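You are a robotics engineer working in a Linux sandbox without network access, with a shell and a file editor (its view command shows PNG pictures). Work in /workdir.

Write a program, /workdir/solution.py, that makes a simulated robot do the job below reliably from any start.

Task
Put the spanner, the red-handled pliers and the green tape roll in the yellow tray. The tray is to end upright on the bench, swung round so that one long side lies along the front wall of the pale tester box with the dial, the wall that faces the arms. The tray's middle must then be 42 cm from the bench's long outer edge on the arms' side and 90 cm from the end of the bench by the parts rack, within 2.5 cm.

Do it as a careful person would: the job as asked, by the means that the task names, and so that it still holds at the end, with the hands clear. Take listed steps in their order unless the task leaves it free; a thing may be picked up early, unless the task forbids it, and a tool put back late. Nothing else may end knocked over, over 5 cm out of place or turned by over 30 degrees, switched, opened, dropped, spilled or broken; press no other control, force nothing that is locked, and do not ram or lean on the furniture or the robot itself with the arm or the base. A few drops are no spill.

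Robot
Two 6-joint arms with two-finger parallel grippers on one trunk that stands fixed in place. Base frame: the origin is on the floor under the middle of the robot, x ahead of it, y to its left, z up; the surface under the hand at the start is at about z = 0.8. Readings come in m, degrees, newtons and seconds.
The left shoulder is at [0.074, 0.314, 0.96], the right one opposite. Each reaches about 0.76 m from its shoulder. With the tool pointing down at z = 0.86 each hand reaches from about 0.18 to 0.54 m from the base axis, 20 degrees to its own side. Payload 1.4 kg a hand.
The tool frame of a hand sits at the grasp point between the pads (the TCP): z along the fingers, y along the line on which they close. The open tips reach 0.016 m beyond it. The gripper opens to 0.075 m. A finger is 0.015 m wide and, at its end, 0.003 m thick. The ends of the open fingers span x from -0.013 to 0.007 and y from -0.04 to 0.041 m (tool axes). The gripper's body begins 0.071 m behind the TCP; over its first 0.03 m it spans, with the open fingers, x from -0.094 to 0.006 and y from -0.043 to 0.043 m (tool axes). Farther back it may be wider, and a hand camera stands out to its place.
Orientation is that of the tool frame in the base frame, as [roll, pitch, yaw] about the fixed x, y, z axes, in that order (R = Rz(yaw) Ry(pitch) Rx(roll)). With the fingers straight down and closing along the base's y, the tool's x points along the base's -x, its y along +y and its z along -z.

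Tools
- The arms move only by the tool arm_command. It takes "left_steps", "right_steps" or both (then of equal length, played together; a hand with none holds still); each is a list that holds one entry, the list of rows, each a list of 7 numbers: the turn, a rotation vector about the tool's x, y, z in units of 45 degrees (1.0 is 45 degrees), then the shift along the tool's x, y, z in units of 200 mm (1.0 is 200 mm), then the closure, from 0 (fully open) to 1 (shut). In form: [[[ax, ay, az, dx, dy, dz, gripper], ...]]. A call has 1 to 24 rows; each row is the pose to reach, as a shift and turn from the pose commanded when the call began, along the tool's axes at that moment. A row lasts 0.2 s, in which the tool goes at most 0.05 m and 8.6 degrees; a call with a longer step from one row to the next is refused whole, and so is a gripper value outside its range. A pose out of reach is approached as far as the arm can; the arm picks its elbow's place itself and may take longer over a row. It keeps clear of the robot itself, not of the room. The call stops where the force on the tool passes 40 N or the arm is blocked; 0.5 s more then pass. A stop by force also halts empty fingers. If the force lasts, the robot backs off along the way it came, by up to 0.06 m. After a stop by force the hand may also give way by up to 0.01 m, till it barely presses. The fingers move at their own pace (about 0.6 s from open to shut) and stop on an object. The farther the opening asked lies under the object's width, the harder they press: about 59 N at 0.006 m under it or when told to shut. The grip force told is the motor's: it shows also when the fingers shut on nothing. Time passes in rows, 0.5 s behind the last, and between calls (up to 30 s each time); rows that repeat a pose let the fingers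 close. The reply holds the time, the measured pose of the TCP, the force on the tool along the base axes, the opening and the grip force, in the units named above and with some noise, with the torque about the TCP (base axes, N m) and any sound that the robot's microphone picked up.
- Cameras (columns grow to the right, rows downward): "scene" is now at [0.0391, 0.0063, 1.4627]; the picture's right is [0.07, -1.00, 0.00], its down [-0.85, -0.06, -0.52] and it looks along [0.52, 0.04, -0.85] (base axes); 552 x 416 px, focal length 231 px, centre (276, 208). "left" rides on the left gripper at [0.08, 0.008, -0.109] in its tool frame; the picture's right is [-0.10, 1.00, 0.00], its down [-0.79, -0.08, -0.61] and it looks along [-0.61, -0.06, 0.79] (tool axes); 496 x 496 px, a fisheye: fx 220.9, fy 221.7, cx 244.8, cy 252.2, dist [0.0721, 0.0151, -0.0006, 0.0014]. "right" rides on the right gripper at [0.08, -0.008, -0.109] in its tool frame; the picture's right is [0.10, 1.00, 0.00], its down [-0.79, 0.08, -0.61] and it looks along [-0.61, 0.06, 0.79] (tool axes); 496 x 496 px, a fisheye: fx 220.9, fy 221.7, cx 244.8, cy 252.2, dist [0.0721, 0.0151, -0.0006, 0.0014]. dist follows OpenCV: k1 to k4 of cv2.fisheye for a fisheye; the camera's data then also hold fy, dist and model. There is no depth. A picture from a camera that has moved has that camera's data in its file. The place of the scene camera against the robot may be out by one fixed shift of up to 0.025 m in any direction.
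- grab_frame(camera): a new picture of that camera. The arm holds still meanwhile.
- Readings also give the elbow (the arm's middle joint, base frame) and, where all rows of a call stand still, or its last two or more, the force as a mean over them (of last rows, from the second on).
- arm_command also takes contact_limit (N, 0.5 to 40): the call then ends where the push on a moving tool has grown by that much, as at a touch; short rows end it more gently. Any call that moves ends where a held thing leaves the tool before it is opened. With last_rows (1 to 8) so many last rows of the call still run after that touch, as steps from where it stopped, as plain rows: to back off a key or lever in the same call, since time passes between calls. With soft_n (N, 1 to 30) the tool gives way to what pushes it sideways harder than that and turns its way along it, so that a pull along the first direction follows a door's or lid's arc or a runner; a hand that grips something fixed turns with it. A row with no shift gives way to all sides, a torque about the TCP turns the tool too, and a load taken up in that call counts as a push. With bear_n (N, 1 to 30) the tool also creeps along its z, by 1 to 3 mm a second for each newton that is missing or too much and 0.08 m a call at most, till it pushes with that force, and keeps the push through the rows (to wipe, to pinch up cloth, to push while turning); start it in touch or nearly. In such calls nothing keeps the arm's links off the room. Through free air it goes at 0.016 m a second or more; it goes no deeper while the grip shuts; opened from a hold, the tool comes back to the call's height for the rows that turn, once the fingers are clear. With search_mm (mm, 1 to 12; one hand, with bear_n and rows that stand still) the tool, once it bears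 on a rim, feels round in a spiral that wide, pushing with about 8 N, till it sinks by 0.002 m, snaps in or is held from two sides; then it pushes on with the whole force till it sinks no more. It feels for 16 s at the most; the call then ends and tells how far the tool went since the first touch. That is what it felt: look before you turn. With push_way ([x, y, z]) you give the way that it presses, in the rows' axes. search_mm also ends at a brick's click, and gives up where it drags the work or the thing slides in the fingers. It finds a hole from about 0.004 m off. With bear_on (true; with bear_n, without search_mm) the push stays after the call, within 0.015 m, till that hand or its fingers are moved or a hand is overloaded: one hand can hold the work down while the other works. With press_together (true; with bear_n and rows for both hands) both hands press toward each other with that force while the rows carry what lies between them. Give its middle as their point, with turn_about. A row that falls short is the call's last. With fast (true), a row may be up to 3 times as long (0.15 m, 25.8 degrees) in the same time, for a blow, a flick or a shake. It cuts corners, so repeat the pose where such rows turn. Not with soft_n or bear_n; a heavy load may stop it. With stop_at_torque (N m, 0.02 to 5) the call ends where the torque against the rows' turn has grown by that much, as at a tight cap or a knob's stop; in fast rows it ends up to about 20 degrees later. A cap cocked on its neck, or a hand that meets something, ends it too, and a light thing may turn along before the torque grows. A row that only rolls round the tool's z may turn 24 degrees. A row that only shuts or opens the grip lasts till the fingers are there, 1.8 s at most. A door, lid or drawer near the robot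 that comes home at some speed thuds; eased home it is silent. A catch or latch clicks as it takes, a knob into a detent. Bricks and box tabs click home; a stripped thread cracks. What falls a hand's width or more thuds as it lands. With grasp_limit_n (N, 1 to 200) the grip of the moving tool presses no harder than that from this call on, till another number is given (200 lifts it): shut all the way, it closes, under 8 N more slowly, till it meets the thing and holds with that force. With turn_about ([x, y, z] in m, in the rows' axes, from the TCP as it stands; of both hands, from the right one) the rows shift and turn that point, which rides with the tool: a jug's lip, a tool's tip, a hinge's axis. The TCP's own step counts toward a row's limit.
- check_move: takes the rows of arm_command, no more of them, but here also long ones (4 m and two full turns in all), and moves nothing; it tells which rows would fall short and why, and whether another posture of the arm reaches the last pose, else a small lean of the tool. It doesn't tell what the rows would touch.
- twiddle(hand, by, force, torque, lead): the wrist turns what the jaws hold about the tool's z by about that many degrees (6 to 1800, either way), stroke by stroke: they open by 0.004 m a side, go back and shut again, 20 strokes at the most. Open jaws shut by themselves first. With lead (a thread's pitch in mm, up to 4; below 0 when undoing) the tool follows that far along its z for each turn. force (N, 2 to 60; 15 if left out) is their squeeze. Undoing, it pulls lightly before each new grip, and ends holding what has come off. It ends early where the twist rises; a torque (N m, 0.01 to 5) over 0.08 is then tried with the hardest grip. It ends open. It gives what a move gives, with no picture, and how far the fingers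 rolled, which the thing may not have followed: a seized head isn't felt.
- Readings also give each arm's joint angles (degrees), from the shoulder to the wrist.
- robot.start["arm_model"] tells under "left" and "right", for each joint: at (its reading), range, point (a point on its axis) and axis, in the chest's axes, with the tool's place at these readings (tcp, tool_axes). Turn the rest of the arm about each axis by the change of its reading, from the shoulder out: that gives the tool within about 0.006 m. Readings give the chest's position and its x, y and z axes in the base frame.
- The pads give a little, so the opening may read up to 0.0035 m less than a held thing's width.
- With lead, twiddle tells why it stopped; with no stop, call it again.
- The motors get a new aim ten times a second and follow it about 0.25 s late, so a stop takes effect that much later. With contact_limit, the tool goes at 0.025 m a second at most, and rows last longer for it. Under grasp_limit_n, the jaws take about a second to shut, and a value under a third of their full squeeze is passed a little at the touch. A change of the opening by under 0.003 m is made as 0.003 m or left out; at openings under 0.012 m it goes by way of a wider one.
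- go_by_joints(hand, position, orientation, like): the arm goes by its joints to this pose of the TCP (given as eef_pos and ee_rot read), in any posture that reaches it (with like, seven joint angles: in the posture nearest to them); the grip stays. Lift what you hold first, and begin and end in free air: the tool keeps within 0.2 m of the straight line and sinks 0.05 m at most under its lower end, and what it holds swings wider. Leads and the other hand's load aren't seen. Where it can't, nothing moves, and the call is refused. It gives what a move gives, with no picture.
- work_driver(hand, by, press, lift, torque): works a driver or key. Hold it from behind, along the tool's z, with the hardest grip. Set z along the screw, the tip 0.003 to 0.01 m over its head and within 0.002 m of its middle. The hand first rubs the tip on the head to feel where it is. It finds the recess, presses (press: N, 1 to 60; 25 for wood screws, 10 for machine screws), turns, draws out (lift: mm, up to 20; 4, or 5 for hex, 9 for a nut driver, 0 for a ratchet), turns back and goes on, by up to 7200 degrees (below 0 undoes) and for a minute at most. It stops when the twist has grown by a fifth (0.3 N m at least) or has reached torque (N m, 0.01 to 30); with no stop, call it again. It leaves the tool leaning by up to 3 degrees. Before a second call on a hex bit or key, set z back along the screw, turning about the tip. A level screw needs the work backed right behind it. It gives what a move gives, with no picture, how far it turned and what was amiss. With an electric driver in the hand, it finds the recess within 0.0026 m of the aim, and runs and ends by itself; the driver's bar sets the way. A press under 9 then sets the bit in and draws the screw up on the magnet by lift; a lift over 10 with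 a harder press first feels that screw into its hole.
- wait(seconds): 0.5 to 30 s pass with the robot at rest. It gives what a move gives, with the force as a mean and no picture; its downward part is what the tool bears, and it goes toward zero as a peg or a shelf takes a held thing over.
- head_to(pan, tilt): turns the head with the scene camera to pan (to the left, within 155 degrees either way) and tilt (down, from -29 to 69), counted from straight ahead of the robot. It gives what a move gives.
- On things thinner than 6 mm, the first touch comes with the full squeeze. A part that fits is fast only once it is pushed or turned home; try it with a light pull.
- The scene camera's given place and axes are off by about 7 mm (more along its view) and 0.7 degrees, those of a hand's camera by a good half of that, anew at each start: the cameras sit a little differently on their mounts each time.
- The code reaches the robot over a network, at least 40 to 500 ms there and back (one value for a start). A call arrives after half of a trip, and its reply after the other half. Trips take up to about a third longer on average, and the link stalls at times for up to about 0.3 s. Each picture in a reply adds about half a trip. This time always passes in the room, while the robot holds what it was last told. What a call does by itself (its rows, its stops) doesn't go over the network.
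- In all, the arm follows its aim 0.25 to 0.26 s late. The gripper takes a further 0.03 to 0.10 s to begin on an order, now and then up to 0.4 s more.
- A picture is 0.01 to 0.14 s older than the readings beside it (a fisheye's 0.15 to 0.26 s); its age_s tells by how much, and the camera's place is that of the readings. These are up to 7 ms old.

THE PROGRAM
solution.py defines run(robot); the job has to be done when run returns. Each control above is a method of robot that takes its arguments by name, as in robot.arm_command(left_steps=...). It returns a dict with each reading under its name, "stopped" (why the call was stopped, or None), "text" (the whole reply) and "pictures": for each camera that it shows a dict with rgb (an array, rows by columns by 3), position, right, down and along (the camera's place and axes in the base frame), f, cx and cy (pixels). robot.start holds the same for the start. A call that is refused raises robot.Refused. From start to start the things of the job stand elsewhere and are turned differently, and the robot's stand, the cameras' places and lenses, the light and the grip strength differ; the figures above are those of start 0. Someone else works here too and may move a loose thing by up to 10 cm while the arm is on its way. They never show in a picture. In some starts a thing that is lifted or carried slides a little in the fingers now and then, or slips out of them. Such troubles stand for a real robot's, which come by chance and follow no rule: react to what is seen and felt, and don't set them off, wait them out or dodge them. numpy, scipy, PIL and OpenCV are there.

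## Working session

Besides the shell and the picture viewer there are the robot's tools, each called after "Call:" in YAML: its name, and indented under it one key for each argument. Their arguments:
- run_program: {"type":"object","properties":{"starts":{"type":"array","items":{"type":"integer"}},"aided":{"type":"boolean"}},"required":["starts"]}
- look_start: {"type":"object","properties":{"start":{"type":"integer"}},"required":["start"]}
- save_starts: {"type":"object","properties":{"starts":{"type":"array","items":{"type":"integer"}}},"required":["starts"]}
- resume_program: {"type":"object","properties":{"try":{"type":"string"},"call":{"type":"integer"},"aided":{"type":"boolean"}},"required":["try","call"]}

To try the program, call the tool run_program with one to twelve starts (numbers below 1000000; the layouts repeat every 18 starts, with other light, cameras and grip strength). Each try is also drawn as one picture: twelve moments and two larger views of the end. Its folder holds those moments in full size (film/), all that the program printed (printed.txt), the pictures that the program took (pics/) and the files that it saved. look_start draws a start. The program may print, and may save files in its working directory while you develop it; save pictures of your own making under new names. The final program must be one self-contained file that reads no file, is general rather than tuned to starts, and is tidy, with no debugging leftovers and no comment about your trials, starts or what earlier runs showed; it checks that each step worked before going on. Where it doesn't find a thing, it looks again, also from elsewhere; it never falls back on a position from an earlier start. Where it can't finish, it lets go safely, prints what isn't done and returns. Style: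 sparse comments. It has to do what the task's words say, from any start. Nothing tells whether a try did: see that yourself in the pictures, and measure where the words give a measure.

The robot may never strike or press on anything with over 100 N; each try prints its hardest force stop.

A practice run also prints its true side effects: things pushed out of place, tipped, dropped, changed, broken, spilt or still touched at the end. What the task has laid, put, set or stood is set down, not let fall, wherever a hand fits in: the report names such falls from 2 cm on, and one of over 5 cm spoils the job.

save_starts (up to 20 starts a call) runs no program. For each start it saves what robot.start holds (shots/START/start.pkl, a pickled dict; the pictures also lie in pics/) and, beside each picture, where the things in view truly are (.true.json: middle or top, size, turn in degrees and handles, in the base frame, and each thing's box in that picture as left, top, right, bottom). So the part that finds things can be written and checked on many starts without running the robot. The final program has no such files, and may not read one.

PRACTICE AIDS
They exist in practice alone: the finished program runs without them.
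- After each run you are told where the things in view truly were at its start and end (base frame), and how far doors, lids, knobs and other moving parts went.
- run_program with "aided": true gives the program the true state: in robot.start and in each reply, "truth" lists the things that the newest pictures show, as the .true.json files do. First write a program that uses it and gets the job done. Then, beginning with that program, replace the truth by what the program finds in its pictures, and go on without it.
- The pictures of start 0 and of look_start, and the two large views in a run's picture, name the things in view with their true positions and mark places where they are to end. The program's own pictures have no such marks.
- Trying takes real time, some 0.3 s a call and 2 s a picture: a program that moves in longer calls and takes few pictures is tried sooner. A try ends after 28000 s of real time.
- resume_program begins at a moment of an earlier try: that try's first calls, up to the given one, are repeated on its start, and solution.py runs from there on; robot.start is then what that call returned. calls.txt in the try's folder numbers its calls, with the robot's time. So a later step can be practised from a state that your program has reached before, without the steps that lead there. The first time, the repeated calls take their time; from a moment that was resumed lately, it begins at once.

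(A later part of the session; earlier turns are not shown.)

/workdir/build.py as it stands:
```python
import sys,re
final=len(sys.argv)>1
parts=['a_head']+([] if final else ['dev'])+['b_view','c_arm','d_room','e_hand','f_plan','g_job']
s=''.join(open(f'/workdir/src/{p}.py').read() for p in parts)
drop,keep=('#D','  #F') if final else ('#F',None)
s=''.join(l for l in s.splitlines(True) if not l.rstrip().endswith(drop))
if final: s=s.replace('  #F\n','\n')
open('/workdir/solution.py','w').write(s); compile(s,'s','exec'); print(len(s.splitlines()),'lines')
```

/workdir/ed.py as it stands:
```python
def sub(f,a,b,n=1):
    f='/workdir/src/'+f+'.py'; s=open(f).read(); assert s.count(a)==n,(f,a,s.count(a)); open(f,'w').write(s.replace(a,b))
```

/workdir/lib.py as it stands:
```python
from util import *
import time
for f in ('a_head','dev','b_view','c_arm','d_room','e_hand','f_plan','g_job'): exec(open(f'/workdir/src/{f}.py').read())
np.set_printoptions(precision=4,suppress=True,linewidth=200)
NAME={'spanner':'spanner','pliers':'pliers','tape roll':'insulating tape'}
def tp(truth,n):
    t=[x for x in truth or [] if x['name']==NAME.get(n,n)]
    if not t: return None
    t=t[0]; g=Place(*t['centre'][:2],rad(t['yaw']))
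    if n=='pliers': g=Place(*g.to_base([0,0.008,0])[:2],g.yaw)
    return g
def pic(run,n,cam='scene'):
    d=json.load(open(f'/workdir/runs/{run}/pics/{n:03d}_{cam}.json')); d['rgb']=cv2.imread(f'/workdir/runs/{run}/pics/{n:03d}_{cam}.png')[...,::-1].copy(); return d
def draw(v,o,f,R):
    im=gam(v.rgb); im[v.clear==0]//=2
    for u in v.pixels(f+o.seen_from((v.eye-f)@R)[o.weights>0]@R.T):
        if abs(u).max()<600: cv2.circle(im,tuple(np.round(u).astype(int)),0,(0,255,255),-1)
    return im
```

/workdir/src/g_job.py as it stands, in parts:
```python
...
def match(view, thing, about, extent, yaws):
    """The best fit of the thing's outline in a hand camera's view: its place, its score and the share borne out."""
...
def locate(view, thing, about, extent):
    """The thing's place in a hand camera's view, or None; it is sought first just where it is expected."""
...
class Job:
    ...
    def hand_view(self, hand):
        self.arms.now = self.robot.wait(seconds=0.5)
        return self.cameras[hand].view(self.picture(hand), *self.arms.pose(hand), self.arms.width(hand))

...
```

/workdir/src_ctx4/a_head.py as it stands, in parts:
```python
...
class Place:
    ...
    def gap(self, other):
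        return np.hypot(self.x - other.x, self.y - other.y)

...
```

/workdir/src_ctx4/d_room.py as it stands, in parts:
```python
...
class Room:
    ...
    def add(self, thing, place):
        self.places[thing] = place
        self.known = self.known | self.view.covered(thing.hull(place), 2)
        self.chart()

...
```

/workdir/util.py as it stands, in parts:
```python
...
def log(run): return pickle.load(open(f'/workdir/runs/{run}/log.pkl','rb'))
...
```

```bash
cd /workdir && for r in 74 66; do echo == $r; for n in $(python3 show.py 023_start$r | grep trouble | cut -d' ' -f1); do python3 show.py 023_start$r $((n-7)) $((n)) | grep -v shot | cut -c1-110; done; done; echo == 71; python3 show.py 023_start71 24 80 | grep -v "shot\|shift" | cut -c1-110
```

```text
== 74
39 106s l n7 [0.430 0.352 0.819] (-38 8 0) w0.0448 F[-1, 0, 1] B  
40 107s l n4 [0.431 0.352 0.815] (-38 8 0) w0.0448 F[2, -1, 6] B  
41 109s l n4 [0.431 0.352 0.815] (-38 8 0) w0.0448 F[2, -1, 5] B  
43 sight#8 spanner [0.434 0.350 0.792] 142 s0.75 q0.80 e0.03
44 112s l n3 [0.424 0.344 0.815] (-38 8 -2) w0.0125 F[1, -2, 6]   
45 115s l n9 [0.424 0.346 0.907] (-38 8 -1) w0.0000 F[1, 0, -1]  stopped in row 8 (left hand): the held thing 
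77 185s l n8 [0.428 0.349 0.817] (-28 8 0) w0.0448 F[0, 0, 1] B  
78 186s l n4 [0.428 0.349 0.815] (-28 8 0) w0.0448 F[1, -1, 4] B  
80 sight#15 spanner [0.430 0.347 0.796] 152 s0.70 q0.62 e0.03
81 sight#15 spanner [0.430 0.347 0.796] 152 s0.71 q0.62 e0.12
82 191s l n3 [0.424 0.340 0.814] (-28 9 -3) w0.0125 F[0, -3, 4]   
83 194s l n9 [0.424 0.344 0.896] (-28 8 -1) w0.0000 F[-1, 0, -1]  stopped in row 7 (left hand): the held thing
== 66
127 sight#21 tape roll [0.410 -0.270 0.800] 1 s0.99 q1.00 e0.03
128 266s r n11 [0.410 -0.268 0.817] (-90 0 0) w0.0749 F[0, 0, 1] B  
129 267s r n4 [0.410 -0.268 0.816] (-90 0 0) w0.0749 F[0, -1, 5] B  
131 sight#22 tape roll [0.409 -0.268 0.799] 3 s0.97 q0.90 e0.03
132 270s r n3 [0.413 -0.268 0.815] (-90 0 1) w0.0611 F[3, -1, 5]   
133 273s r n9 [0.408 -0.268 0.901] (-90 0 -2) w0.0000 F[-1, -1, 0]  stopped in row 7 (right hand): the held th
== 71
24 scene spanner [0.358 0.372] -140 s0.62
25 GRASP left [0.354 0.369 0.817] (40 8 0) c0.5
27 82s l n3 [0.119 0.446 1.073] (70 23 0) w0.0451 F[1, -2, 1]   
28 85s l n13 [0.347 0.366 0.926] (40 7 0) w0.0451 F[-7, -2, -2]   
30 sight#5 spanner [0.359 0.379 0.806] -142 s0.75 q0.95 e0.03
31 91s l n14 [0.360 0.377 0.888] (38 9 0) w0.0451 F[2, -1, 1] B  
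32 94s l n10 [0.355 0.375 0.860] (38 8 0) w0.0451 F[0, 0, 2] B  
33 95s l n3 [0.355 0.377 0.848] (38 8 0) w0.0451 F[1, 0, 2]   
35 sight#6 spanner [0.360 0.376 0.812] -122 s0.18 q0.05 e0.03
36 sight#6 spanner [0.266 0.406 0.802] -92 s0.41 q0.31 e0.14
37 trouble text=the hand camera does not show the spanner
38 100s l n7 [0.351 0.376 0.931] (38 7 0) w0.0451 F[-2, 0, -3]   
39 104s l n13 [0.117 0.452 1.078] (70 24 0) w0.0451 F[0, 2, 3]   
41 tray [0.470 -0.036 0.800] 115 s0.95 q1.00
42 scene tape roll [0.432 -0.292] 0 s0.90
43 scene pliers [0.434 0.176] -180 s0.86
44 scene spanner [0.372 0.428] -136 s0.69
45 132s l n24 [0.252 0.141 1.096] (-39 23 0) w0.0451 F[-2, 3, -5]   
46 135s l n11 [0.435 -0.008 1.005] (-39 23 0) w0.0451 F[-2, 2, -1]   
48 tray [0.477 -0.035 0.805] -67 s0.77 q0.85
49 contents seen=1.0 area=[0.000 0.000 0.000]
50 GRASP left [0.366 0.422 0.816] (44 32 0) c4.7
52 140s l n3 [0.435 -0.008 1.005] (-39 23 0) w0.0451 F[-4, 4, -3]   
53 146s l n22 [0.365 0.414 0.923] (43 32 0) w0.0451 F[-4, -1, -1]   
55 sight#9 spanner [0.371 0.441 0.809] -141 s0.89 q0.90 e0.03
56 151s l n14 [0.368 0.438 0.884] (40 33 0) w0.0451 F[-3, -2, 0] B  
57 153s l n8 [0.364 0.435 0.860] (39 32 0) w0.0451 F[0, -1, 1] B  
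58 155s l n3 [0.364 0.435 0.851] (39 32 0) w0.0451 F[-2, -1, 3]   
60 sight#10 spanner [0.374 0.443 0.803] -142 s0.79 q0.82 e0.03
61 160s l n10 [0.368 0.437 0.820] (38 32 0) w0.0451 F[-1, -2, 2] B  
62 161s l n4 [0.368 0.437 0.819] (38 32 0) w0.0451 F[-1, -1, 7] B  
64 sight#11 spanner [0.415 0.473 0.791] -142 s0.67 q0.70 e0.03
65 sight#11 spanner [0.414 0.472 0.791] 38 s0.73 q0.79 e0.12
66 trouble text=the spanner did not stay between the fingers
67 167s l n9 [0.365 0.436 0.926] (38 31 0) w0.0451 F[1, -1, -5]   
68 168s l n2 [0.369 0.438 0.940] (38 31 0) w0.0451 F[-2, -1, -4]   
69 171s l n13 [0.114 0.454 1.076] (70 23 -1) w0.0451 F[1, 0, -4]   
71 tray [0.470 -0.036 0.800] 115 s0.95 q1.00
72 scene tape roll [0.432 -0.292] 0 s0.90
73 scene pliers [0.436 0.176] -180 s0.86
74 scene spanner [0.372 0.428] -136 s0.71
75 GRASP left [0.429 0.177 0.819] (0 32 -7) c5.8
77 199s l n3 [0.114 0.454 1.077] (70 24 0) w0.0749 F[-1, 0, -2]   
78 204s l n20 [0.425 0.179 0.930] (0 32 -7) w0.0749 F[-4, 1, -1]   
```

```bash
cd /workdir && grep -l "did not stay" runs/*/printed.txt; cat sights.py; python3 sights.py 023_start71 35 36 60 64 65
```

```text
runs/023_start71/printed.txt
from show import *
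def sights(run,idx,n=4,w=400):
    L=log(run); ims=[]
    for i,e in enumerate(L):
        if e['tag']=='shot': s=e
        if i in idx:
            if e['tag']=='shot': ims.append(gam(np.asarray(e['pic']['rgb']),0.8)); continue
            nw=s['now']; h=s['cam']
            v=HandCamera().view(s['pic'],np.array(nw[h+'_eef_pos']),Rotation.from_euler('xyz',nw[h+'_ee_rot'],degrees=True).as_matrix(),nw[h+'_width']); v.eye=e['eye']
            ims.append(draw(v,[t for t in THINGS if t.name==e['name']][0].outlines[int(round(np.degrees(e.get("spread",0))/4))],e['foot'],e['R']))
    montage(ims,min(n,len(ims)),w)
if __name__=='__main__': sights(sys.argv[1],[int(a) for a in sys.argv[2:]],3,496)
```

View /workdir/v/a.png

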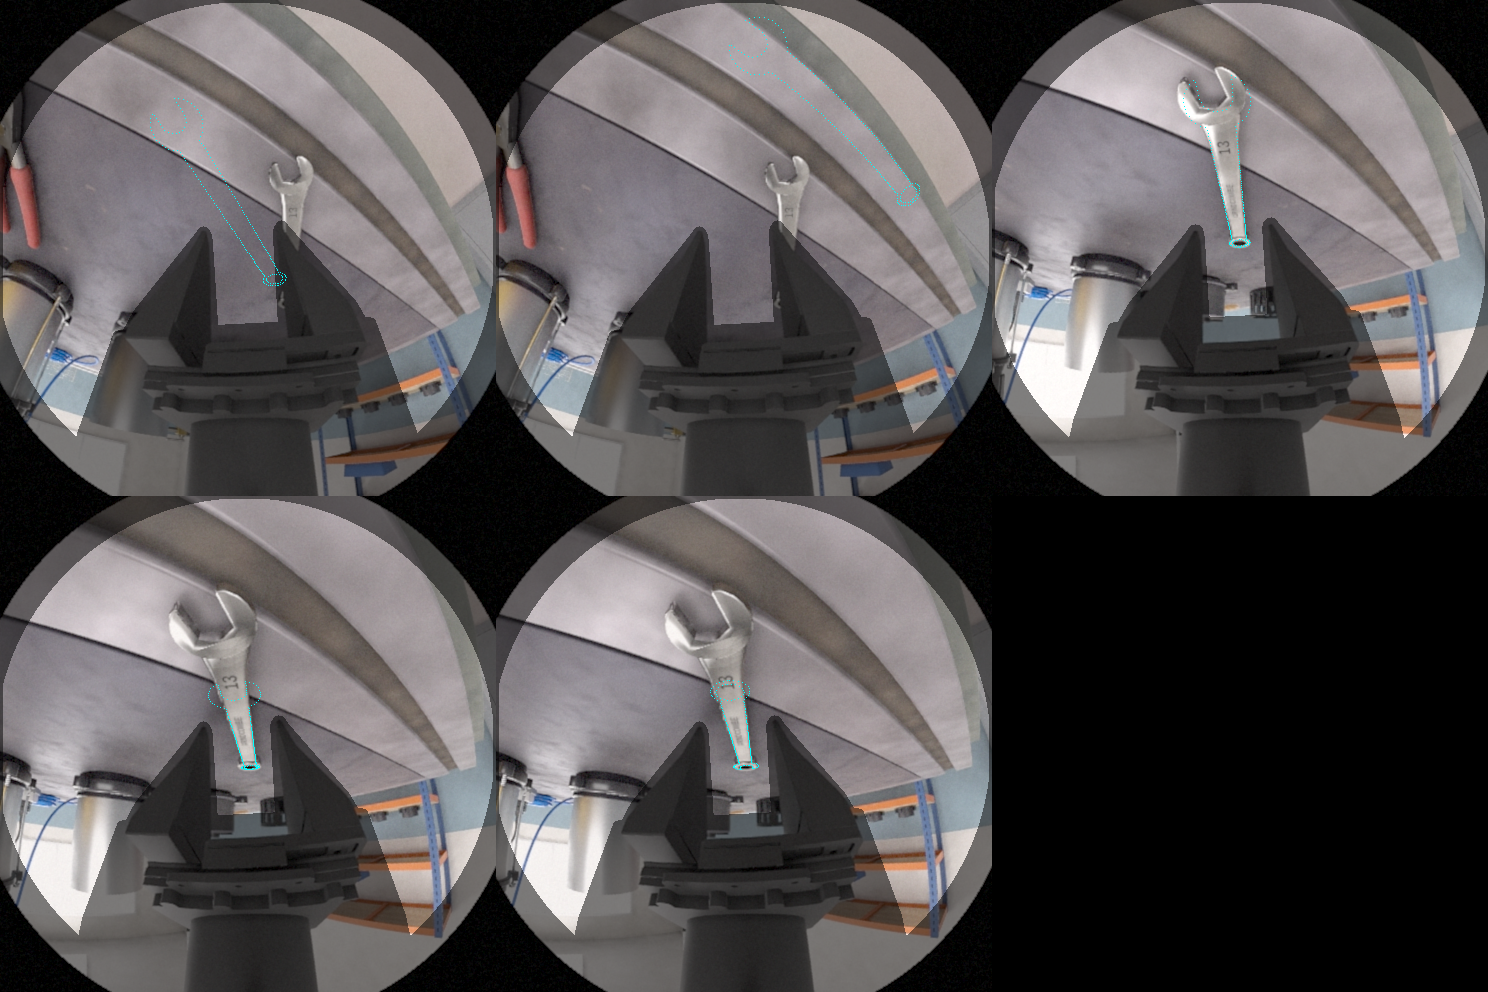

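```bash
cd /workdir && python3 - <<'E'
from ed import sub
sub('g_job','''        seen = locate(self.hand_view(hand), thing, place, 0.12)
        if seen and seen.gap(place) > 0.03:
''','''        seen, _, support = match(self.hand_view(hand), thing, place, 0.12, thing.yaws)
        if support > 0.85 and seen.gap(place) > 0.03:
''')
sub('g_job','TRIES = 5\n','TRIES = 8\n')
E
python3 build.py; cat > t35.py <<'E'
from lib import *
import glob,os,collections
out=collections.defaultdict(list)
for d in sorted(glob.glob('runs/0[12]*')):
    run=os.path.basename(d)
    if not os.path.exists(d+'/log.pkl') or run<'013' or run[:3] in('016','019','020','022') or run=='015_start41': continue
    inside=set(); rel=None
    for e in log(run):
        if e['tag']=='release': rel=e['name']
        if e['tag']=='trouble': rel=None
        if e['tag']=='contents':
            if rel: inside.add(rel[:2]); rel=None
            out[tuple(sorted(inside))].append((*e['area'],e['seen']))
for k,v in sorted(out.items()):
    v=np.array(v); print(k,len(v),'min',v.min(0),'max',v.max(0))
    if k==('pl','sp','ta') or k==('pl','sp'): print('   steel',np.sort(v[:,0]).round()[:10],'red',np.sort(v[:,1]).round()[:6],'green',np.sort(v[:,2]).round()[:6])
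E
python3 t35.py
```

```text
1261 lines
() 58 min [0.   0.   0.   0.94] max [0.8 0.  0.  1. ]
('pl',) 3 min [17.04 22.76  0.    0.99] max [18.32 26.52  0.    1.  ]
('pl', 'sp') 56 min [31.92 21.48  0.    0.98] max [46.16 30.52  0.    1.  ]
   steel [32. 32. 33. 33. 33. 34. 34. 34. 34. 34.] red [21. 22. 22. 22. 22. 23.] green [0. 0. 0. 0. 0. 0.]
('pl', 'sp', 'ta') 50 min [14.24  6.04 11.64  0.72] max [43.96 33.48 26.68  1.  ]
   steel [14. 15. 16. 16. 17. 17. 18. 19. 19. 19.] red [ 6.  9.  9. 11. 11. 13.] green [12. 12. 13. 13. 14. 14.]
('pl', 'ta') 6 min [15.64 23.2  16.2   0.92] max [18.44 26.84 18.16  1.  ]
('sp',) 52 min [24.88  0.    0.    0.95] max [31.28  0.    0.    1.  ]
('sp', 'ta') 4 min [28.64  0.   16.52  1.  ] max [29.32  0.   17.6   1.  ]
```

Call:
run_program:
  starts: [79,80,81,82,84,85,86,87,88,89,90,91]

```text
start 79: the program ran to its end; ended at 381 s after 144 calls; force stops 0; side effects: none; picture: runs/024_start79/film.png
truly, at the start (base frame, m): spanner middle [0.441, 0.444, 0.804], turned 56.0 degrees; parts tray middle [0.47, 0.07, 0.845], turned -65.0 degrees; pliers middle [0.4, 0.311, 0.808], turned 171.0 degrees; insulating tape middle [0.319, -0.215, 0.809], turned 102.0 degrees; bench end top [0.82, 0.32, 0.8], turned -90.0 degrees; long bolt middle [0.393, -0.303, 0.893], turned -95.0 degrees; long bolt middle [0.386, -0.396, 0.893], turned -95.0 degrees; tub at the bench end middle [0.54, -0.17, 0.821], turned -90.0 degrees; pump cord middle [0.488, -0.364, 1.02]; finished motor middle [0.343, -0.346, 0.875], turned -95.0 degrees; long bolt middle [0.363, -0.425, 0.893], turned -82.0 degrees; motor cover middle [0.343, -0.346, 0.996], turned -95.0 degrees; long bolt middle [0.3, -0.295, 0.893], turned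 -95.0 degrees; long bolt middle [0.293, -0.388, 0.893], turned -95.0 degrees; screw tub middle [0.561, -0.508, 0.817], turned -90.0 degrees; pump cord middle [0.504, -0.517, 0.987]
truly, at the end (base frame, m): spanner middle [0.628, 0.071, 0.808], turned -79.0 degrees; parts tray middle [0.646, 0.059, 0.845], turned -90.0 degrees; pliers middle [0.658, 0.047, 0.815], turned 70.0 degrees; insulating tape middle [0.651, 0.058, 0.832], turned -15.0 degrees; bench end top [0.82, 0.32, 0.8], turned -90.0 degrees; motor cover middle [0.323, -0.478, 0.996], turned -82.0 degrees; long bolt middle [0.27, -0.438, 0.893], turned -82.0 degrees; motor cover middle [0.343, -0.346, 0.996], turned -95.0 degrees; long bolt middle [0.293, -0.388, 0.893], turned -95.0 degrees; long bolt middle [0.283, -0.531, 0.893], turned -82.0 degrees; long bolt middle [0.271, -0.554, 0.893], turned -93.0 degrees; motor cover middle [0.315, -0.603, 0.996], turned -93.0 degrees; long bolt middle [0.3, -0.295, 0.893], turned -95.0 degrees; long bolt middle [0.363, -0.425, 0.893], turned -82.0 degrees; finished motor middle [0.323, -0.478, 0.875], turned -82.0 degrees; finished motor middle [0.343, -0.346, 0.875], turned -95.0 degrees
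truly, parts that move: test button slides from 0 (shut) to 4 (open) mm: -0 at the start, -0 to -0 on the way, -0 at the end

start 80: the program ran to its end; ended at 425 s after 167 calls; force stops 0; side effects: none; picture: runs/024_start80/film.png
truly, at the start (base frame, m): spanner middle [0.397, 0.447, 0.804], turned 113.0 degrees; parts tray middle [0.52, 0.02, 0.845], turned -65.0 degrees; pliers middle [0.432, 0.271, 0.808], turned 148.0 degrees; insulating tape middle [0.342, -0.265, 0.809], turned -101.0 degrees; bench end top [0.87, 0.27, 0.8], turned -90.0 degrees; long bolt middle [0.418, -0.347, 0.893], turned -86.0 degrees; tub at the bench end middle [0.59, -0.22, 0.821], turned -90.0 degrees; finished motor middle [0.375, -0.397, 0.875], turned -86.0 degrees; pump cord middle [0.525, -0.402, 1.021]; motor cover middle [0.375, -0.397, 0.996], turned -86.0 degrees; long bolt middle [0.325, -0.354, 0.893], turned -86.0 degrees; long bolt middle [0.623, 0.297, 0.898], turned -90.0 degrees; long bolt middle [0.623, 0.203, 0.898], turned -90.0 degrees; finished motor middle [0.373, -0.528, 0.875], turned -82.0 degrees; motor cover middle [0.373, -0.528, 0.996], turned -82.0 degrees; waiting motor middle [0.67, 0.25, 0.875], turned -90.0 degrees
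truly, at the end (base frame, m): spanner middle [0.681, 0.022, 0.808], turned 60.0 degrees; parts tray middle [0.695, 0.01, 0.845], turned -90.0 degrees; pliers middle [0.694, -0.009, 0.814], turned 109.0 degrees; insulating tape middle [0.714, 0.006, 0.824], turned 120.0 degrees; motor cover middle [0.375, -0.397, 0.996], turned -86.0 degrees; long bolt middle [0.32, -0.488, 0.893], turned -82.0 degrees; long bolt middle [0.332, -0.447, 0.893], turned -86.0 degrees; long bolt middle [0.325, -0.354, 0.893], turned -86.0 degrees; motor cover middle [0.373, -0.528, 0.996], turned -82.0 degrees; long bolt middle [0.333, -0.581, 0.893], turned -82.0 degrees; long bolt middle [0.321, -0.604, 0.893], turned -93.0 degrees; finished motor middle [0.375, -0.397, 0.875], turned -86.0 degrees; long bolt middle [0.413, -0.475, 0.893], turned -82.0 degrees; finished motor middle [0.373, -0.528, 0.875], turned -82.0 degrees; motor cover middle [0.365, -0.653, 0.996], turned -93.0 degrees; long bolt middle [0.418, -0.347, 0.893], turned -86.0 degrees
truly, parts that move: test button slides from 0 (shut) to 4 (open) mm: -0 at the start, -0 to -0 on the way, -0 at the end
Setback: the hand camera does not show the spanner.

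start 81: the program ran to its end; ended at 692 s after 266 calls; force stops 0; side effects: none; picture: runs/024_start81/film.png
truly, at the start (base frame, m): spanner middle [0.348, 0.372, 0.804], turned 17.0 degrees; parts tray middle [0.47, -0.03, 0.845], turned -65.0 degrees; pliers middle [0.383, 0.214, 0.808], turned -176.0 degrees; insulating tape middle [0.29, -0.288, 0.809], turned 82.0 degrees; bench end top [0.82, 0.22, 0.8], turned -90.0 degrees; long bolt middle [0.368, -0.397, 0.893], turned -86.0 degrees; long bolt middle [0.275, -0.404, 0.893], turned -86.0 degrees; tub at the bench end middle [0.54, -0.27, 0.821], turned -90.0 degrees; finished motor middle [0.325, -0.447, 0.875], turned -86.0 degrees; motor cover middle [0.325, -0.447, 0.996], turned -86.0 degrees; long bolt middle [0.573, 0.247, 0.898], turned -90.0 degrees; pump cord middle [0.475, -0.452, 1.021]; long bolt middle [0.573, 0.153, 0.898], turned -90.0 degrees; open motor middle [0.62, 0.38, 0.875], turned -90.0 degrees; waiting motor middle [0.62, 0.2, 0.875], turned -90.0 degrees; motor cover middle [0.62, 0.2, 0.996], turned -90.0 degrees
truly, at the end (base frame, m): spanner middle [0.644, -0.061, 0.821], turned 40.0 degrees; parts tray middle [0.643, -0.042, 0.845], turned -90.0 degrees; pliers middle [0.658, -0.064, 0.812], turned 53.0 degrees; insulating tape middle [0.632, -0.003, 0.813], turned 12.0 degrees; motor cover middle [0.325, -0.447, 0.996], turned -86.0 degrees; long bolt middle [0.275, -0.404, 0.893], turned -86.0 degrees; long bolt middle [0.282, -0.497, 0.893], turned -86.0 degrees; long bolt middle [0.27, -0.538, 0.893], turned -82.0 degrees; motor cover middle [0.323, -0.578, 0.996], turned -82.0 degrees; finished motor middle [0.325, -0.447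, 0.875], turned -86.0 degrees; long bolt middle [0.368, -0.397, 0.893], turned -86.0 degrees; finished motor middle [0.323, -0.578, 0.875], turned -82.0 degrees; long bolt middle [0.271, -0.654, 0.893], turned -93.0 degrees; pump cord middle [0.475, -0.452, 1.021]; motor cover middle [0.315, -0.703, 0.996], turned -93.0 degrees; finished motor middle [0.315, -0.703, 0.875], turned -93.0 degrees
truly, parts that move: tester switch turns from 0 (shut) to 44 (open) degrees: -0 at the start, -0 to -0 on the way, -0 at the end; test button slides from 0 (shut) to 4 (open) mm: -0 at the start, -0 to -0 on the way, -0 at the end
Setback: the hand camera does not show the spanner.
Setback: the hand camera does not show the spanner.
Setback: a move was stopped: stopped in row 9 (left hand): the held thing left the tool; the commanded pose is now the measured one.

start 82: the program ran to its end; ended at 466 s after 168 calls; force stops 0; side effects: none; picture: runs/024_start82/film.png
truly, at the start (base frame, m): spanner middle [0.425, 0.447, 0.804], turned -52.0 degrees; parts tray middle [0.52, 0.07, 0.845], turned -65.0 degrees; pliers middle [0.425, 0.321, 0.808], turned -8.0 degrees; insulating tape middle [0.375, -0.197, 0.809], turned -25.0 degrees; long bolt middle [0.418, -0.297, 0.893], turned -86.0 degrees; long bolt middle [0.325, -0.304, 0.893], turned -86.0 degrees; finished motor middle [0.375, -0.347, 0.875], turned -86.0 degrees; motor cover middle [0.375, -0.347, 0.996], turned -86.0 degrees; long bolt middle [0.332, -0.397, 0.893], turned -86.0 degrees; tub at the bench end middle [0.59, -0.17, 0.821], turned -90.0 degrees; long bolt middle [0.32, -0.438, 0.893], turned -82.0 degrees; pump cord middle [0.525, -0.352, 1.021]; long bolt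 middle [0.623, 0.253, 0.898], turned -90.0 degrees; long bolt middle [0.623, 0.347, 0.898], turned -90.0 degrees; finished motor middle [0.373, -0.478, 0.875], turned -82.0 degrees; waiting motor middle [0.67, 0.3, 0.875], turned -90.0 degrees
truly, at the end (base frame, m): spanner middle [0.69, 0.046, 0.808], turned 62.0 degrees; parts tray middle [0.693, 0.057, 0.845], turned -90.0 degrees; pliers middle [0.69, 0.048, 0.817], turned -59.0 degrees; insulating tape middle [0.653, 0.011, 0.82], turned -45.0 degrees; bench end top [0.87, 0.32, 0.8], turned -90.0 degrees; long bolt middle [0.32, -0.438, 0.893], turned -82.0 degrees; long bolt middle [0.332, -0.397, 0.893], turned -86.0 degrees; motor cover middle [0.373, -0.478, 0.996], turned -82.0 degrees; motor cover middle [0.375, -0.347, 0.996], turned -86.0 degrees; long bolt middle [0.325, -0.304, 0.893], turned -86.0 degrees; long bolt middle [0.333, -0.531, 0.893], turned -82.0 degrees; long bolt middle [0.321, -0.554, 0.893], turned -93.0 degrees; motor cover middle [0.365, -0.603, 0.996], turned -93.0 degrees; finished motor middle [0.373, -0.478, 0.875], turned -82.0 degrees; finished motor middle [0.375, -0.347, 0.875], turned -86.0 degrees; long bolt middle [0.413, -0.425, 0.893], turned -82.0 degrees
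truly, parts that move: test button slides from 0 (shut) to 4 (open) mm: -0 at the start, -0 to -0 on the way, -0 at the end
Setback: a move was stopped: stopped in row 3 (left hand): the held thing left the tool; the commanded pose is now the measured one.

start 84: the program ran to its end; ended at 384 s after 150 calls; force stops 0; side effects: none; picture: runs/024_start84/film.png
truly, at the start (base frame, m): spanner middle [0.335, 0.332, 0.804], turned 2.0 degrees; parts tray middle [0.47, -0.03, 0.845], turned -65.0 degrees; pliers middle [0.421, 0.244, 0.808], turned -5.0 degrees; insulating tape middle [0.408, -0.266, 0.809], turned 177.0 degrees; bench end top [0.82, 0.22, 0.8], turned -90.0 degrees; long bolt middle [0.368, -0.397, 0.893], turned -86.0 degrees; tub at the bench end middle [0.54, -0.27, 0.821], turned -90.0 degrees; long bolt middle [0.275, -0.404, 0.893], turned -86.0 degrees; finished motor middle [0.325, -0.447, 0.875], turned -86.0 degrees; long bolt middle [0.573, 0.247, 0.898], turned -90.0 degrees; motor cover middle [0.325, -0.447, 0.996], turned -86.0 degrees; pump cord middle [0.475, -0.452, 1.021]; long bolt middle [0.573, 0.153, 0.898], turned -90.0 degrees; open motor middle [0.62, 0.38, 0.875], turned -90.0 degrees; waiting motor middle [0.62, 0.2, 0.875], turned -90.0 degrees; motor cover middle [0.62, 0.2, 0.996], turned -90.0 degrees
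truly, at the end (base frame, m): spanner middle [0.645, -0.02, 0.808], turned 54.0 degrees; parts tray middle [0.644, -0.044, 0.845], turned -90.0 degrees; pliers middle [0.629, -0.063, 0.817], turned -66.0 degrees; insulating tape middle [0.66, -0.032, 0.827], turned 164.0 degrees; motor cover middle [0.325, -0.447, 0.996], turned -86.0 degrees; long bolt middle [0.275, -0.404, 0.893], turned -86.0 degrees; long bolt middle [0.282, -0.497, 0.893], turned -86.0 degrees; long bolt middle [0.27, -0.538, 0.893], turned -82.0 degrees; motor cover middle [0.323, -0.578, 0.996], turned -82.0 degrees; finished motor middle [0.325, -0.447, 0.875], turned -86.0 degrees; long bolt middle [0.368, -0.397, 0.893], turned -86.0 degrees; long bolt middle [0.283, -0.631, 0.893], turned -82.0 degrees; finished motor middle [0.323, -0.578, 0.875], turned -82.0 degrees; long bolt middle [0.271, -0.654, 0.893], turned -93.0 degrees; pump cord middle [0.475, -0.452, 1.021]; motor cover middle [0.315, -0.703, 0.996], turned -93.0 degrees
truly, parts that move: test button slides from 0 (shut) to 4 (open) mm: -0 at the start, -0 to -0 on the way, -0 at the end

start 85: the program ran to its end; ended at 359 s after 144 calls; force stops 0; side effects: none; picture: runs/024_start85/film.png
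truly, at the start (base frame, m): spanner middle [0.406, 0.373, 0.804], turned -173.0 degrees; parts tray middle [0.47, -0.03, 0.845], turned -65.0 degrees; pliers middle [0.478, 0.241, 0.808], turned 86.0 degrees; insulating tape middle [0.376, -0.323, 0.809], turned -26.0 degrees; bench end top [0.82, 0.22, 0.8], turned -90.0 degrees; long bolt middle [0.368, -0.397, 0.893], turned -86.0 degrees; tub at the bench end middle [0.54, -0.27, 0.821], turned -90.0 degrees; long bolt middle [0.275, -0.404, 0.893], turned -86.0 degrees; finished motor middle [0.325, -0.447, 0.875], turned -86.0 degrees; long bolt middle [0.573, 0.247, 0.898], turned -90.0 degrees; motor cover middle [0.325, -0.447, 0.996], turned -86.0 degrees; pump cord middle [0.475, -0.452, 1.021]; long bolt middle [0.573, 0.153, 0.898], turned -90.0 degrees; open motor middle [0.62, 0.38, 0.875], turned -90.0 degrees; waiting motor middle [0.62, 0.2, 0.875], turned -90.0 degrees; motor cover middle [0.62, 0.2, 0.996], turned -90.0 degrees
truly, at the end (base frame, m): spanner middle [0.644, -0.018, 0.808], turned -128.0 degrees; parts tray middle [0.646, -0.042, 0.845], turned -90.0 degrees; pliers middle [0.668, -0.067, 0.812], turned 60.0 degrees; insulating tape middle [0.615, 0.018, 0.813], turned -89.0 degrees; motor cover middle [0.325, -0.447, 0.996], turned -86.0 degrees; long bolt middle [0.275, -0.404, 0.893], turned -86.0 degrees; long bolt middle [0.282, -0.497, 0.893], turned -86.0 degrees; long bolt middle [0.27, -0.538, 0.893], turned -82.0 degrees; motor cover middle [0.323, -0.578, 0.996], turned -82.0 degrees; finished motor middle [0.325, -0.447, 0.875], turned -86.0 degrees; long bolt middle [0.368, -0.397, 0.893], turned -86.0 degrees; long bolt middle [0.283, -0.631, 0.893], turned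 -82.0 degrees; finished motor middle [0.323, -0.578, 0.875], turned -82.0 degrees; long bolt middle [0.271, -0.654, 0.893], turned -93.0 degrees; pump cord middle [0.475, -0.452, 1.021]; motor cover middle [0.315, -0.703, 0.996], turned -93.0 degrees
truly, parts that move: tester switch turns from 0 (shut) to 44 (open) degrees: -0 at the start, -0 to -0 on the way, -0 at the end; test button slides from 0 (shut) to 4 (open) mm: -0 at the start, -0 to -0 on the way, -0 at the end

start 86: the program ran to its end; ended at 380 s after 143 calls; force stops 0; side effects: none; picture: runs/024_start86/film.png
truly, at the start (base frame, m): spanner middle [0.358, 0.392, 0.804], turned -89.0 degrees; parts tray middle [0.47, -0.03, 0.845], turned -65.0 degrees; pliers middle [0.39, 0.217, 0.808], turned 174.0 degrees; insulating tape middle [0.422, -0.291, 0.809], turned -38.0 degrees; bench end top [0.82, 0.22, 0.8], turned -90.0 degrees; long bolt middle [0.368, -0.397, 0.893], turned -86.0 degrees; long bolt middle [0.275, -0.404, 0.893], turned -86.0 degrees; tub at the bench end middle [0.54, -0.27, 0.821], turned -90.0 degrees; finished motor middle [0.325, -0.447, 0.875], turned -86.0 degrees; long bolt middle [0.573, 0.247, 0.898], turned -90.0 degrees; motor cover middle [0.325, -0.447, 0.996], turned -86.0 degrees; pump cord middle [0.475, -0.452, 1.021]; long bolt middle [0.573, 0.153, 0.898], turned -90.0 degrees; open motor middle [0.62, 0.38, 0.875], turned -90.0 degrees; waiting motor middle [0.62, 0.2, 0.875], turned -90.0 degrees; motor cover middle [0.62, 0.2, 0.996], turned -90.0 degrees
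truly, at the end (base frame, m): spanner middle [0.645, -0.007, 0.808], turned -131.0 degrees; parts tray middle [0.644, -0.038, 0.845], turned -90.0 degrees; pliers middle [0.654, -0.036, 0.814], turned 119.0 degrees; insulating tape middle [0.643, -0.052, 0.832], turned -122.0 degrees; motor cover middle [0.325, -0.447, 0.996], turned -86.0 degrees; long bolt middle [0.275, -0.404, 0.893], turned -86.0 degrees; long bolt middle [0.282, -0.497, 0.893], turned -86.0 degrees; long bolt middle [0.27, -0.538, 0.893], turned -82.0 degrees; motor cover middle [0.323, -0.578, 0.996], turned -82.0 degrees; finished motor middle [0.325, -0.447, 0.875], turned -86.0 degrees; long bolt middle [0.368, -0.397, 0.893], turned -86.0 degrees; long bolt middle [0.283, -0.631, 0.893], turned -82.0 degrees; finished motor middle [0.323, -0.578, 0.875], turned -82.0 degrees; long bolt middle [0.271, -0.654, 0.893], turned -93.0 degrees; pump cord middle [0.475, -0.452, 1.021]; motor cover middle [0.315, -0.703, 0.996], turned -93.0 degrees
truly, parts that move: tester switch turns from 0 (shut) to 44 (open) degrees: -0 at the start, -0 to -0 on the way, -0 at the end; test button slides from 0 (shut) to 4 (open) mm: -0 at the start, -0 to -0 on the way, -0 at the end

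start 87: the program ran to its end; ended at 354 s after 146 calls; force stops 0; side effects: none; picture: runs/024_start87/film.png
truly, at the start (base frame, m): spanner middle [0.389, 0.394, 0.804], turned -7.0 degrees; parts tray middle [0.52, 0.02, 0.845], turned -65.0 degrees; pliers middle [0.506, 0.307, 0.808], turned -1.0 degrees; insulating tape middle [0.396, -0.28, 0.809], turned 57.0 degrees; bench end top [0.87, 0.27, 0.8], turned -90.0 degrees; long bolt middle [0.418, -0.347, 0.893], turned -86.0 degrees; tub at the bench end middle [0.59, -0.22, 0.821], turned -90.0 degrees; finished motor middle [0.375, -0.397, 0.875], turned -86.0 degrees; pump cord middle [0.525, -0.402, 1.021]; long bolt middle [0.325, -0.354, 0.893], turned -86.0 degrees; motor cover middle [0.375, -0.397, 0.996], turned -86.0 degrees; long bolt middle [0.623, 0.297, 0.898], turned -90.0 degrees; long bolt middle [0.623, 0.203, 0.898], turned -90.0 degrees; finished motor middle [0.373, -0.528, 0.875], turned -82.0 degrees; waiting motor middle [0.67, 0.25, 0.875], turned -90.0 degrees; motor cover middle [0.373, -0.528, 0.996], turned -82.0 degrees
truly, at the end (base frame, m): spanner middle [0.69, 0.001, 0.808], turned 58.0 degrees; parts tray middle [0.695, 0.007, 0.845], turned -90.0 degrees; pliers middle [0.682, -0.012, 0.818], turned -72.0 degrees; insulating tape middle [0.73, -0.049, 0.825], turned 113.0 degrees; motor cover middle [0.375, -0.397, 0.996], turned -86.0 degrees; long bolt middle [0.32, -0.488, 0.893], turned -82.0 degrees; long bolt middle [0.332, -0.447, 0.893], turned -86.0 degrees; long bolt middle [0.325, -0.354, 0.893], turned -86.0 degrees; motor cover middle [0.373, -0.528, 0.996], turned -82.0 degrees; long bolt middle [0.333, -0.581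, 0.893], turned -82.0 degrees; long bolt middle [0.321, -0.604, 0.893], turned -93.0 degrees; finished motor middle [0.375, -0.397, 0.875], turned -86.0 degrees; long bolt middle [0.413, -0.475, 0.893], turned -82.0 degrees; finished motor middle [0.373, -0.528, 0.875], turned -82.0 degrees; long bolt middle [0.418, -0.347, 0.893], turned -86.0 degrees; motor cover middle [0.365, -0.653, 0.996], turned -93.0 degrees
truly, parts that move: test button slides from 0 (shut) to 4 (open) mm: -0 at the start, -0 to -0 on the way, -0 at the end

start 88: the simulator could not run this start; take another

start 89: the program ran to its end; ended at 342 s after 146 calls; force stops 0; side effects: none; picture: runs/024_start89/film.png
truly, at the start (base frame, m): spanner middle [0.358, 0.375, 0.804], turned -139.0 degrees; parts tray middle [0.47, -0.03, 0.845], turned -65.0 degrees; pliers middle [0.431, 0.191, 0.808], turned -179.0 degrees; insulating tape middle [0.431, -0.288, 0.809], turned 169.0 degrees; bench end top [0.82, 0.22, 0.8], turned -90.0 degrees; long bolt middle [0.368, -0.397, 0.893], turned -86.0 degrees; long bolt middle [0.275, -0.404, 0.893], turned -86.0 degrees; tub at the bench end middle [0.54, -0.27, 0.821], turned -90.0 degrees; finished motor middle [0.325, -0.447, 0.875], turned -86.0 degrees; long bolt middle [0.573, 0.247, 0.898], turned -90.0 degrees; motor cover middle [0.325, -0.447, 0.996], turned -86.0 degrees; pump cord middle [0.475, -0.452, 1.021]; long bolt middle [0.573, 0.153, 0.898], turned -90.0 degrees; open motor middle [0.62, 0.38, 0.875], turned -90.0 degrees; waiting motor middle [0.62, 0.2, 0.875], turned -90.0 degrees; motor cover middle [0.62, 0.2, 0.996], turned -90.0 degrees
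truly, at the end (base frame, m): spanner middle [0.641, -0.023, 0.808], turned -126.0 degrees; parts tray middle [0.645, -0.045, 0.845], turned -90.0 degrees; pliers middle [0.653, -0.061, 0.813], turned 120.0 degrees; insulating tape middle [0.646, -0.022, 0.828], turned -102.0 degrees; motor cover middle [0.325, -0.447, 0.996], turned -86.0 degrees; long bolt middle [0.275, -0.404, 0.893], turned -86.0 degrees; long bolt middle [0.282, -0.497, 0.893], turned -86.0 degrees; long bolt middle [0.27, -0.538, 0.893], turned -82.0 degrees; motor cover middle [0.323, -0.578, 0.996], turned -82.0 degrees; finished motor middle [0.325, -0.447, 0.875], turned -86.0 degrees; long bolt middle [0.368, -0.397, 0.893], turned -86.0 degrees; long bolt middle [0.283, -0.631, 0.893], turned -82.0 degrees; finished motor middle [0.323, -0.578, 0.875], turned -82.0 degrees; long bolt middle [0.271, -0.654, 0.893], turned -93.0 degrees; pump cord middle [0.475, -0.452, 1.021]; motor cover middle [0.315, -0.703, 0.996], turned -93.0 degrees
truly, parts that move: test button slides from 0 (shut) to 4 (open) mm: -0 at the start, -0 to -0 on the way, -0 at the end

start 90: the program ran to its end; ended at 355 s after 155 calls; force stops 0; side effects: none; picture: runs/024_start90/film.png
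truly, at the start (base frame, m): spanner middle [0.414, 0.453, 0.804], turned -80.0 degrees; parts tray middle [0.52, 0.02, 0.845], turned -65.0 degrees; pliers middle [0.374, 0.277, 0.808], turned 3.0 degrees; insulating tape middle [0.399, -0.208, 0.809], turned -28.0 degrees; bench end top [0.87, 0.27, 0.8], turned -90.0 degrees; long bolt middle [0.418, -0.347, 0.893], turned -86.0 degrees; tub at the bench end middle [0.59, -0.22, 0.821], turned -90.0 degrees; finished motor middle [0.375, -0.397, 0.875], turned -86.0 degrees; pump cord middle [0.525, -0.402, 1.021]; long bolt middle [0.325, -0.354, 0.893], turned -86.0 degrees; motor cover middle [0.375, -0.397, 0.996], turned -86.0 degrees; finished motor middle [0.373, -0.528, 0.875], turned -82.0 degrees; pump cord middle [0.554, -0.567, 0.987]; screw tub middle [0.611, -0.558, 0.817], turned -90.0 degrees; waiting motor's plug middle [0.782, -0.19, 0.812], turned -91.0 degrees; cord hank middle [0.626, -0.417, 1.262], turned -90.0 degrees
truly, at the end (base frame, m): spanner middle [0.685, 0.025, 0.808], turned -118.0 degrees; parts tray middle [0.696, 0.007, 0.845], turned -90.0 degrees; pliers middle [0.71, -0.016, 0.814], turned -58.0 degrees; insulating tape middle [0.668, -0.04, 0.818], turned -35.0 degrees; motor cover middle [0.375, -0.397, 0.996], turned -86.0 degrees; long bolt middle [0.332, -0.447, 0.893], turned -86.0 degrees; long bolt middle [0.325, -0.354, 0.893], turned -86.0 degrees; long bolt middle [0.32, -0.488, 0.893], turned -82.0 degrees; motor cover middle [0.373, -0.528, 0.996], turned -82.0 degrees; long bolt middle [0.333, -0.581, 0.893], turned -82.0 degrees; finished motor middle [0.375, -0.397, 0.875], turned -86.0 degrees; long bolt middle [0.321, -0.604, 0.893], turned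 -93.0 degrees; long bolt middle [0.413, -0.475, 0.893], turned -82.0 degrees; finished motor middle [0.373, -0.528, 0.875], turned -82.0 degrees; long bolt middle [0.418, -0.347, 0.893], turned -86.0 degrees; motor cover middle [0.365, -0.653, 0.996], turned -93.0 degrees
truly, parts that move: tester switch turns from 0 (shut) to 44 (open) degrees: -0 at the start, -0 to -0 on the way, -0 at the end; test button slides from 0 (shut) to 4 (open) mm: -0 at the start, -0 to -0 on the way, -0 at the end

start 91: the program ran to its end; ended at 435 s after 164 calls; force stops 0; side effects: none; picture: runs/024_start91/film.png
truly, at the start (base frame, m): spanner middle [0.401, 0.405, 0.804], turned 175.0 degrees; parts tray middle [0.52, 0.02, 0.845], turned -65.0 degrees; pliers middle [0.373, 0.254, 0.808], turned 14.0 degrees; insulating tape middle [0.476, -0.227, 0.809], turned -149.0 degrees; bench end top [0.87, 0.27, 0.8], turned -90.0 degrees; long bolt middle [0.418, -0.347, 0.893], turned -86.0 degrees; tub at the bench end middle [0.59, -0.22, 0.821], turned -90.0 degrees; finished motor middle [0.375, -0.397, 0.875], turned -86.0 degrees; long bolt middle [0.425, -0.44, 0.893], turned -86.0 degrees; pump cord middle [0.525, -0.402, 1.021]; long bolt middle [0.325, -0.354, 0.893], turned -86.0 degrees; motor cover middle [0.375, -0.397, 0.996], turned -86.0 degrees; long bolt middle [0.32, -0.488, 0.893], turned -82.0 degrees; finished motor middle [0.373, -0.528, 0.875], turned -82.0 degrees; pump cord middle [0.554, -0.567, 0.987]; screw tub middle [0.611, -0.558, 0.817], turned -90.0 degrees
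truly, at the end (base frame, m): spanner middle [0.68, 0.03, 0.808], turned -118.0 degrees; parts tray middle [0.696, 0.006, 0.845], turned -90.0 degrees; pliers middle [0.689, -0.01, 0.814], turned -68.0 degrees; insulating tape middle [0.701, -0.024, 0.83], turned 123.0 degrees; motor cover middle [0.375, -0.397, 0.996], turned -86.0 degrees; long bolt middle [0.325, -0.354, 0.893], turned -86.0 degrees; long bolt middle [0.332, -0.447, 0.893], turned -86.0 degrees; long bolt middle [0.32, -0.488, 0.893], turned -82.0 degrees; motor cover middle [0.373, -0.528, 0.996], turned -82.0 degrees; finished motor middle [0.375, -0.397, 0.875], turned -86.0 degrees; long bolt middle [0.333, -0.581, 0.893], turned -82.0 degrees; long bolt middle [0.321, -0.604, 0.893], turned -93.0 degrees; long bolt middle [0.413, -0.475, 0.893], turned -82.0 degrees; long bolt middle [0.418, -0.347, 0.893], turned -86.0 degrees; finished motor middle [0.373, -0.528, 0.875], turned -82.0 degrees; motor cover middle [0.365, -0.653, 0.996], turned -93.0 degrees
truly, parts that move: tester switch turns from 0 (shut) to 44 (open) degrees: -0 at the start, -0 to -0 on the way, -0 at the end; test button slides from 0 (shut) to 4 (open) mm: -0 at the start, -0 to -0 on the way, -0 at the end
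Setback: the hand camera does not show the spanner.
```

```bash
cd /workdir && python3 show.py 024_start81 0 9999 q | grep -i "spanner\|trouble\|held\|GRASP\|shift" | cut -c1-125 | head -42; for r in 82; do echo == $r; for n in $(python3 show.py 024_start$r | grep trouble | cut -d' ' -f1); do python3 show.py 024_start$r $((n-6)) $((n+12)) | grep -v shot | cut -c1-110; done; done;  for r in 80 91; do echo == $r; python3 show.py 024_start$r 0 60 q | grep "spanner" | cut -c1-110; done
```

```text
9 scene spanner [0.356 0.360] 16 s0.62
19 align shift=[-0.007 0.022 -0.004] raw=[-0.024 0.024 -0.005]
24 scene spanner [0.350 0.382] 16 s0.63
25 GRASP left [0.349 0.382 0.817] (16 8 0) c0.3
26 shift now_cost=0.1 best_cost=0.2 then=0.1 best=[0.473 -0.045 -1.036 0.800 0.000]
30 sight#5 spanner [0.345 0.359 0.789] 17 s0.63 q0.87 e0.03
36 sight#6 spanner [0.341 0.364 0.791] 16 s0.55 q0.65 e0.03
37 sight#6 spanner [0.341 0.364 0.791] 16 s0.55 q0.64 e0.14
40 sight#7 spanner [0.349 0.361 0.789] 23 s0.48 q0.47 e0.03
41 sight#7 spanner [0.341 0.365 0.790] 17 s0.56 q0.60 e0.14
42 trouble text=the hand camera does not show the spanner
49 scene spanner [0.350 0.382] 16 s0.61
57 sight#10 spanner [0.423 0.255 0.816] -10 s0.29 q0.00 e0.03
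58 sight#10 spanner [0.331 0.370 0.790] 15 s0.64 q0.91 e0.26
59 GRASP left [0.326 0.369 0.816] (15 32 0) c4.7
60 shift now_cost=0.1 best_cost=0.2 then=0.1 best=[0.473 -0.045 -1.036 0.800 0.000]
64 sight#11 spanner [0.338 0.361 0.787] 16 s0.57 q0.68 e0.03
65 sight#11 spanner [0.338 0.361 0.787] 16 s0.55 q0.68 e0.14
70 sight#12 spanner [0.362 0.370 0.786] 15 s0.54 q0.71 e0.03
71 sight#12 spanner [0.494 0.424 0.795] 1 s0.50 q0.41 e0.14
74 sight#13 spanner [0.362 0.371 0.784] 15 s0.57 q0.65 e0.03
75 sight#13 spanner [0.485 0.422 0.799] 3 s0.47 q0.34 e0.14
78 sight#14 spanner [0.357 0.370 0.790] 16 s0.58 q0.59 e0.03
79 sight#14 spanner [0.478 0.416 0.801] 8 s0.52 q0.40 e0.14
80 trouble text=the hand camera does not show the spanner
87 scene spanner [0.350 0.382] 16 s0.62
88 GRASP left [0.383 0.216 0.817] (4 16 0) c0.8
89 shift now_cost=0.4 best_cost=0.2 then=0.1 best=[0.473 -0.045 -1.036 0.800 0.000]
103 GRASP left [0.340 0.142 0.816] (28 16 -14) c10.7
104 shift now_cost=8.1 best_cost=0.2 then=0.1 best=[0.473 -0.045 -1.036 0.800 0.000]
136 scene spanner [0.350 0.382] 16 s0.62
137 GRASP left [0.341 0.140 0.811] (28 16 0) c1.8
138 shift now_cost=2.2 best_cost=3.3 then=1.5 best=[0.453 -0.060 -1.036 0.800 0.000]
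157 340s l n9 [0.338 0.148 0.928] (28 15 1) w0.0072 F[0, 0, -1]  stopped in row 9 (left hand): the held thing left the tool; 
158 trouble text=a move was stopped: stopped in row 9 (left hand): the held thing left the tool; the commanded pose is now th
165 scene spanner [0.350 0.382] 16 s0.61
171 GRASP left [0.310 0.142 0.817] (20 16 0) c1.1
172 shift now_cost=0.1 best_cost=2.1 then=1.8 best=[0.453 -0.045 -1.036 0.800 0.000]
216 scene spanner [0.350 0.382] 16 s0.62
217 GRASP right [0.298 -0.276 0.816] (0 0 0) c0.0
218 shift now_cost=0.1 best_cost=0.6 then=0.3 best=[0.453 -0.045 -1.036 0.800 0.000]
263 scene spanner [0.350 0.382] 16 s0.62
== 82
83 209s l n4 [0.425 0.326 0.816] (-11 16 0) w0.0749 F[0, -1, 5] B  
85 sight#14 pliers [0.428 0.329 0.803] -10 s0.95 q0.96 e0.12
86 217s l n3 [0.426 0.326 0.816] (-11 16 0) w0.0480 F[3, 1, 6]   
87 220s l n9 [0.419 0.325 0.917] (-11 14 -1) w0.0480 F[0, 0, -5]   
88 222s l n3 [0.427 0.326 0.947] (-11 15 -1) w0.0000 F[0, 1, -1]  stopped in row 3 (left hand): the held thing
89 trouble text=a move was stopped: stopped in row 3 (left hand): the held thing left the tool; the commanded 
90 223s l n3 [0.427 0.326 0.947] (-11 15 -1) w0.0300 F[0, 0, 0]   
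91 228s l n19 [0.117 0.452 1.076] (70 23 0) w0.0300 F[1, 0, -3]   
93 tray [0.518 0.069 0.800] 115 s0.96 q1.00
94 scene tape roll [0.376 -0.198] 0 s0.95
95 scene pliers [0.426 0.328] -8 s0.78
96 251s l n24 [0.341 0.159 1.090] (-26 21 0) w0.0300 F[-4, 2, -4]   
97 254s l n8 [0.481 0.088 1.004] (-26 19 0) w0.0300 F[-10, 4, -5]   
99 tray [0.520 0.065 0.802] -68 s0.83 q0.86
100 contents seen=1.0 area=[28.840 0.000 0.000]
== 80
9 scene spanner [0.420 0.442] 112 s0.56
24 scene spanner [0.406 0.450] 112 s0.54
30 sight#5 spanner [0.396 0.449 0.795] 112 s0.82 q0.86 e0.03
35 sight#6 spanner [0.377 0.421 0.805] 107 s0.26 q0.10 e0.03
36 sight#6 spanner [0.443 0.499 0.796] 113 s0.53 q0.55 e0.14
37 trouble text=the hand camera does not show the spanner
44 scene spanner [0.452 0.500] 112 s0.76
56 sight#9 spanner [0.441 0.498 0.794] 111 s0.88 q0.88 e0.03
== 91
9 scene spanner [0.412 0.392] 176 s0.68
24 scene spanner [0.402 0.402] 176 s0.68
30 sight#5 spanner [0.403 0.407 0.805] 173 s0.70 q0.85 e0.03
35 sight#6 spanner [0.398 0.411 0.804] -175 s0.12 q0.00 e0.03
36 sight#6 spanner [0.430 0.334 0.798] 176 s0.50 q0.45 e0.14
37 trouble text=the hand camera does not show the spanner
44 scene spanner [0.430 0.330] 176 s0.71
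55 sight#9 spanner [0.433 0.336 0.802] 174 s0.92 q0.93 e0.03
```

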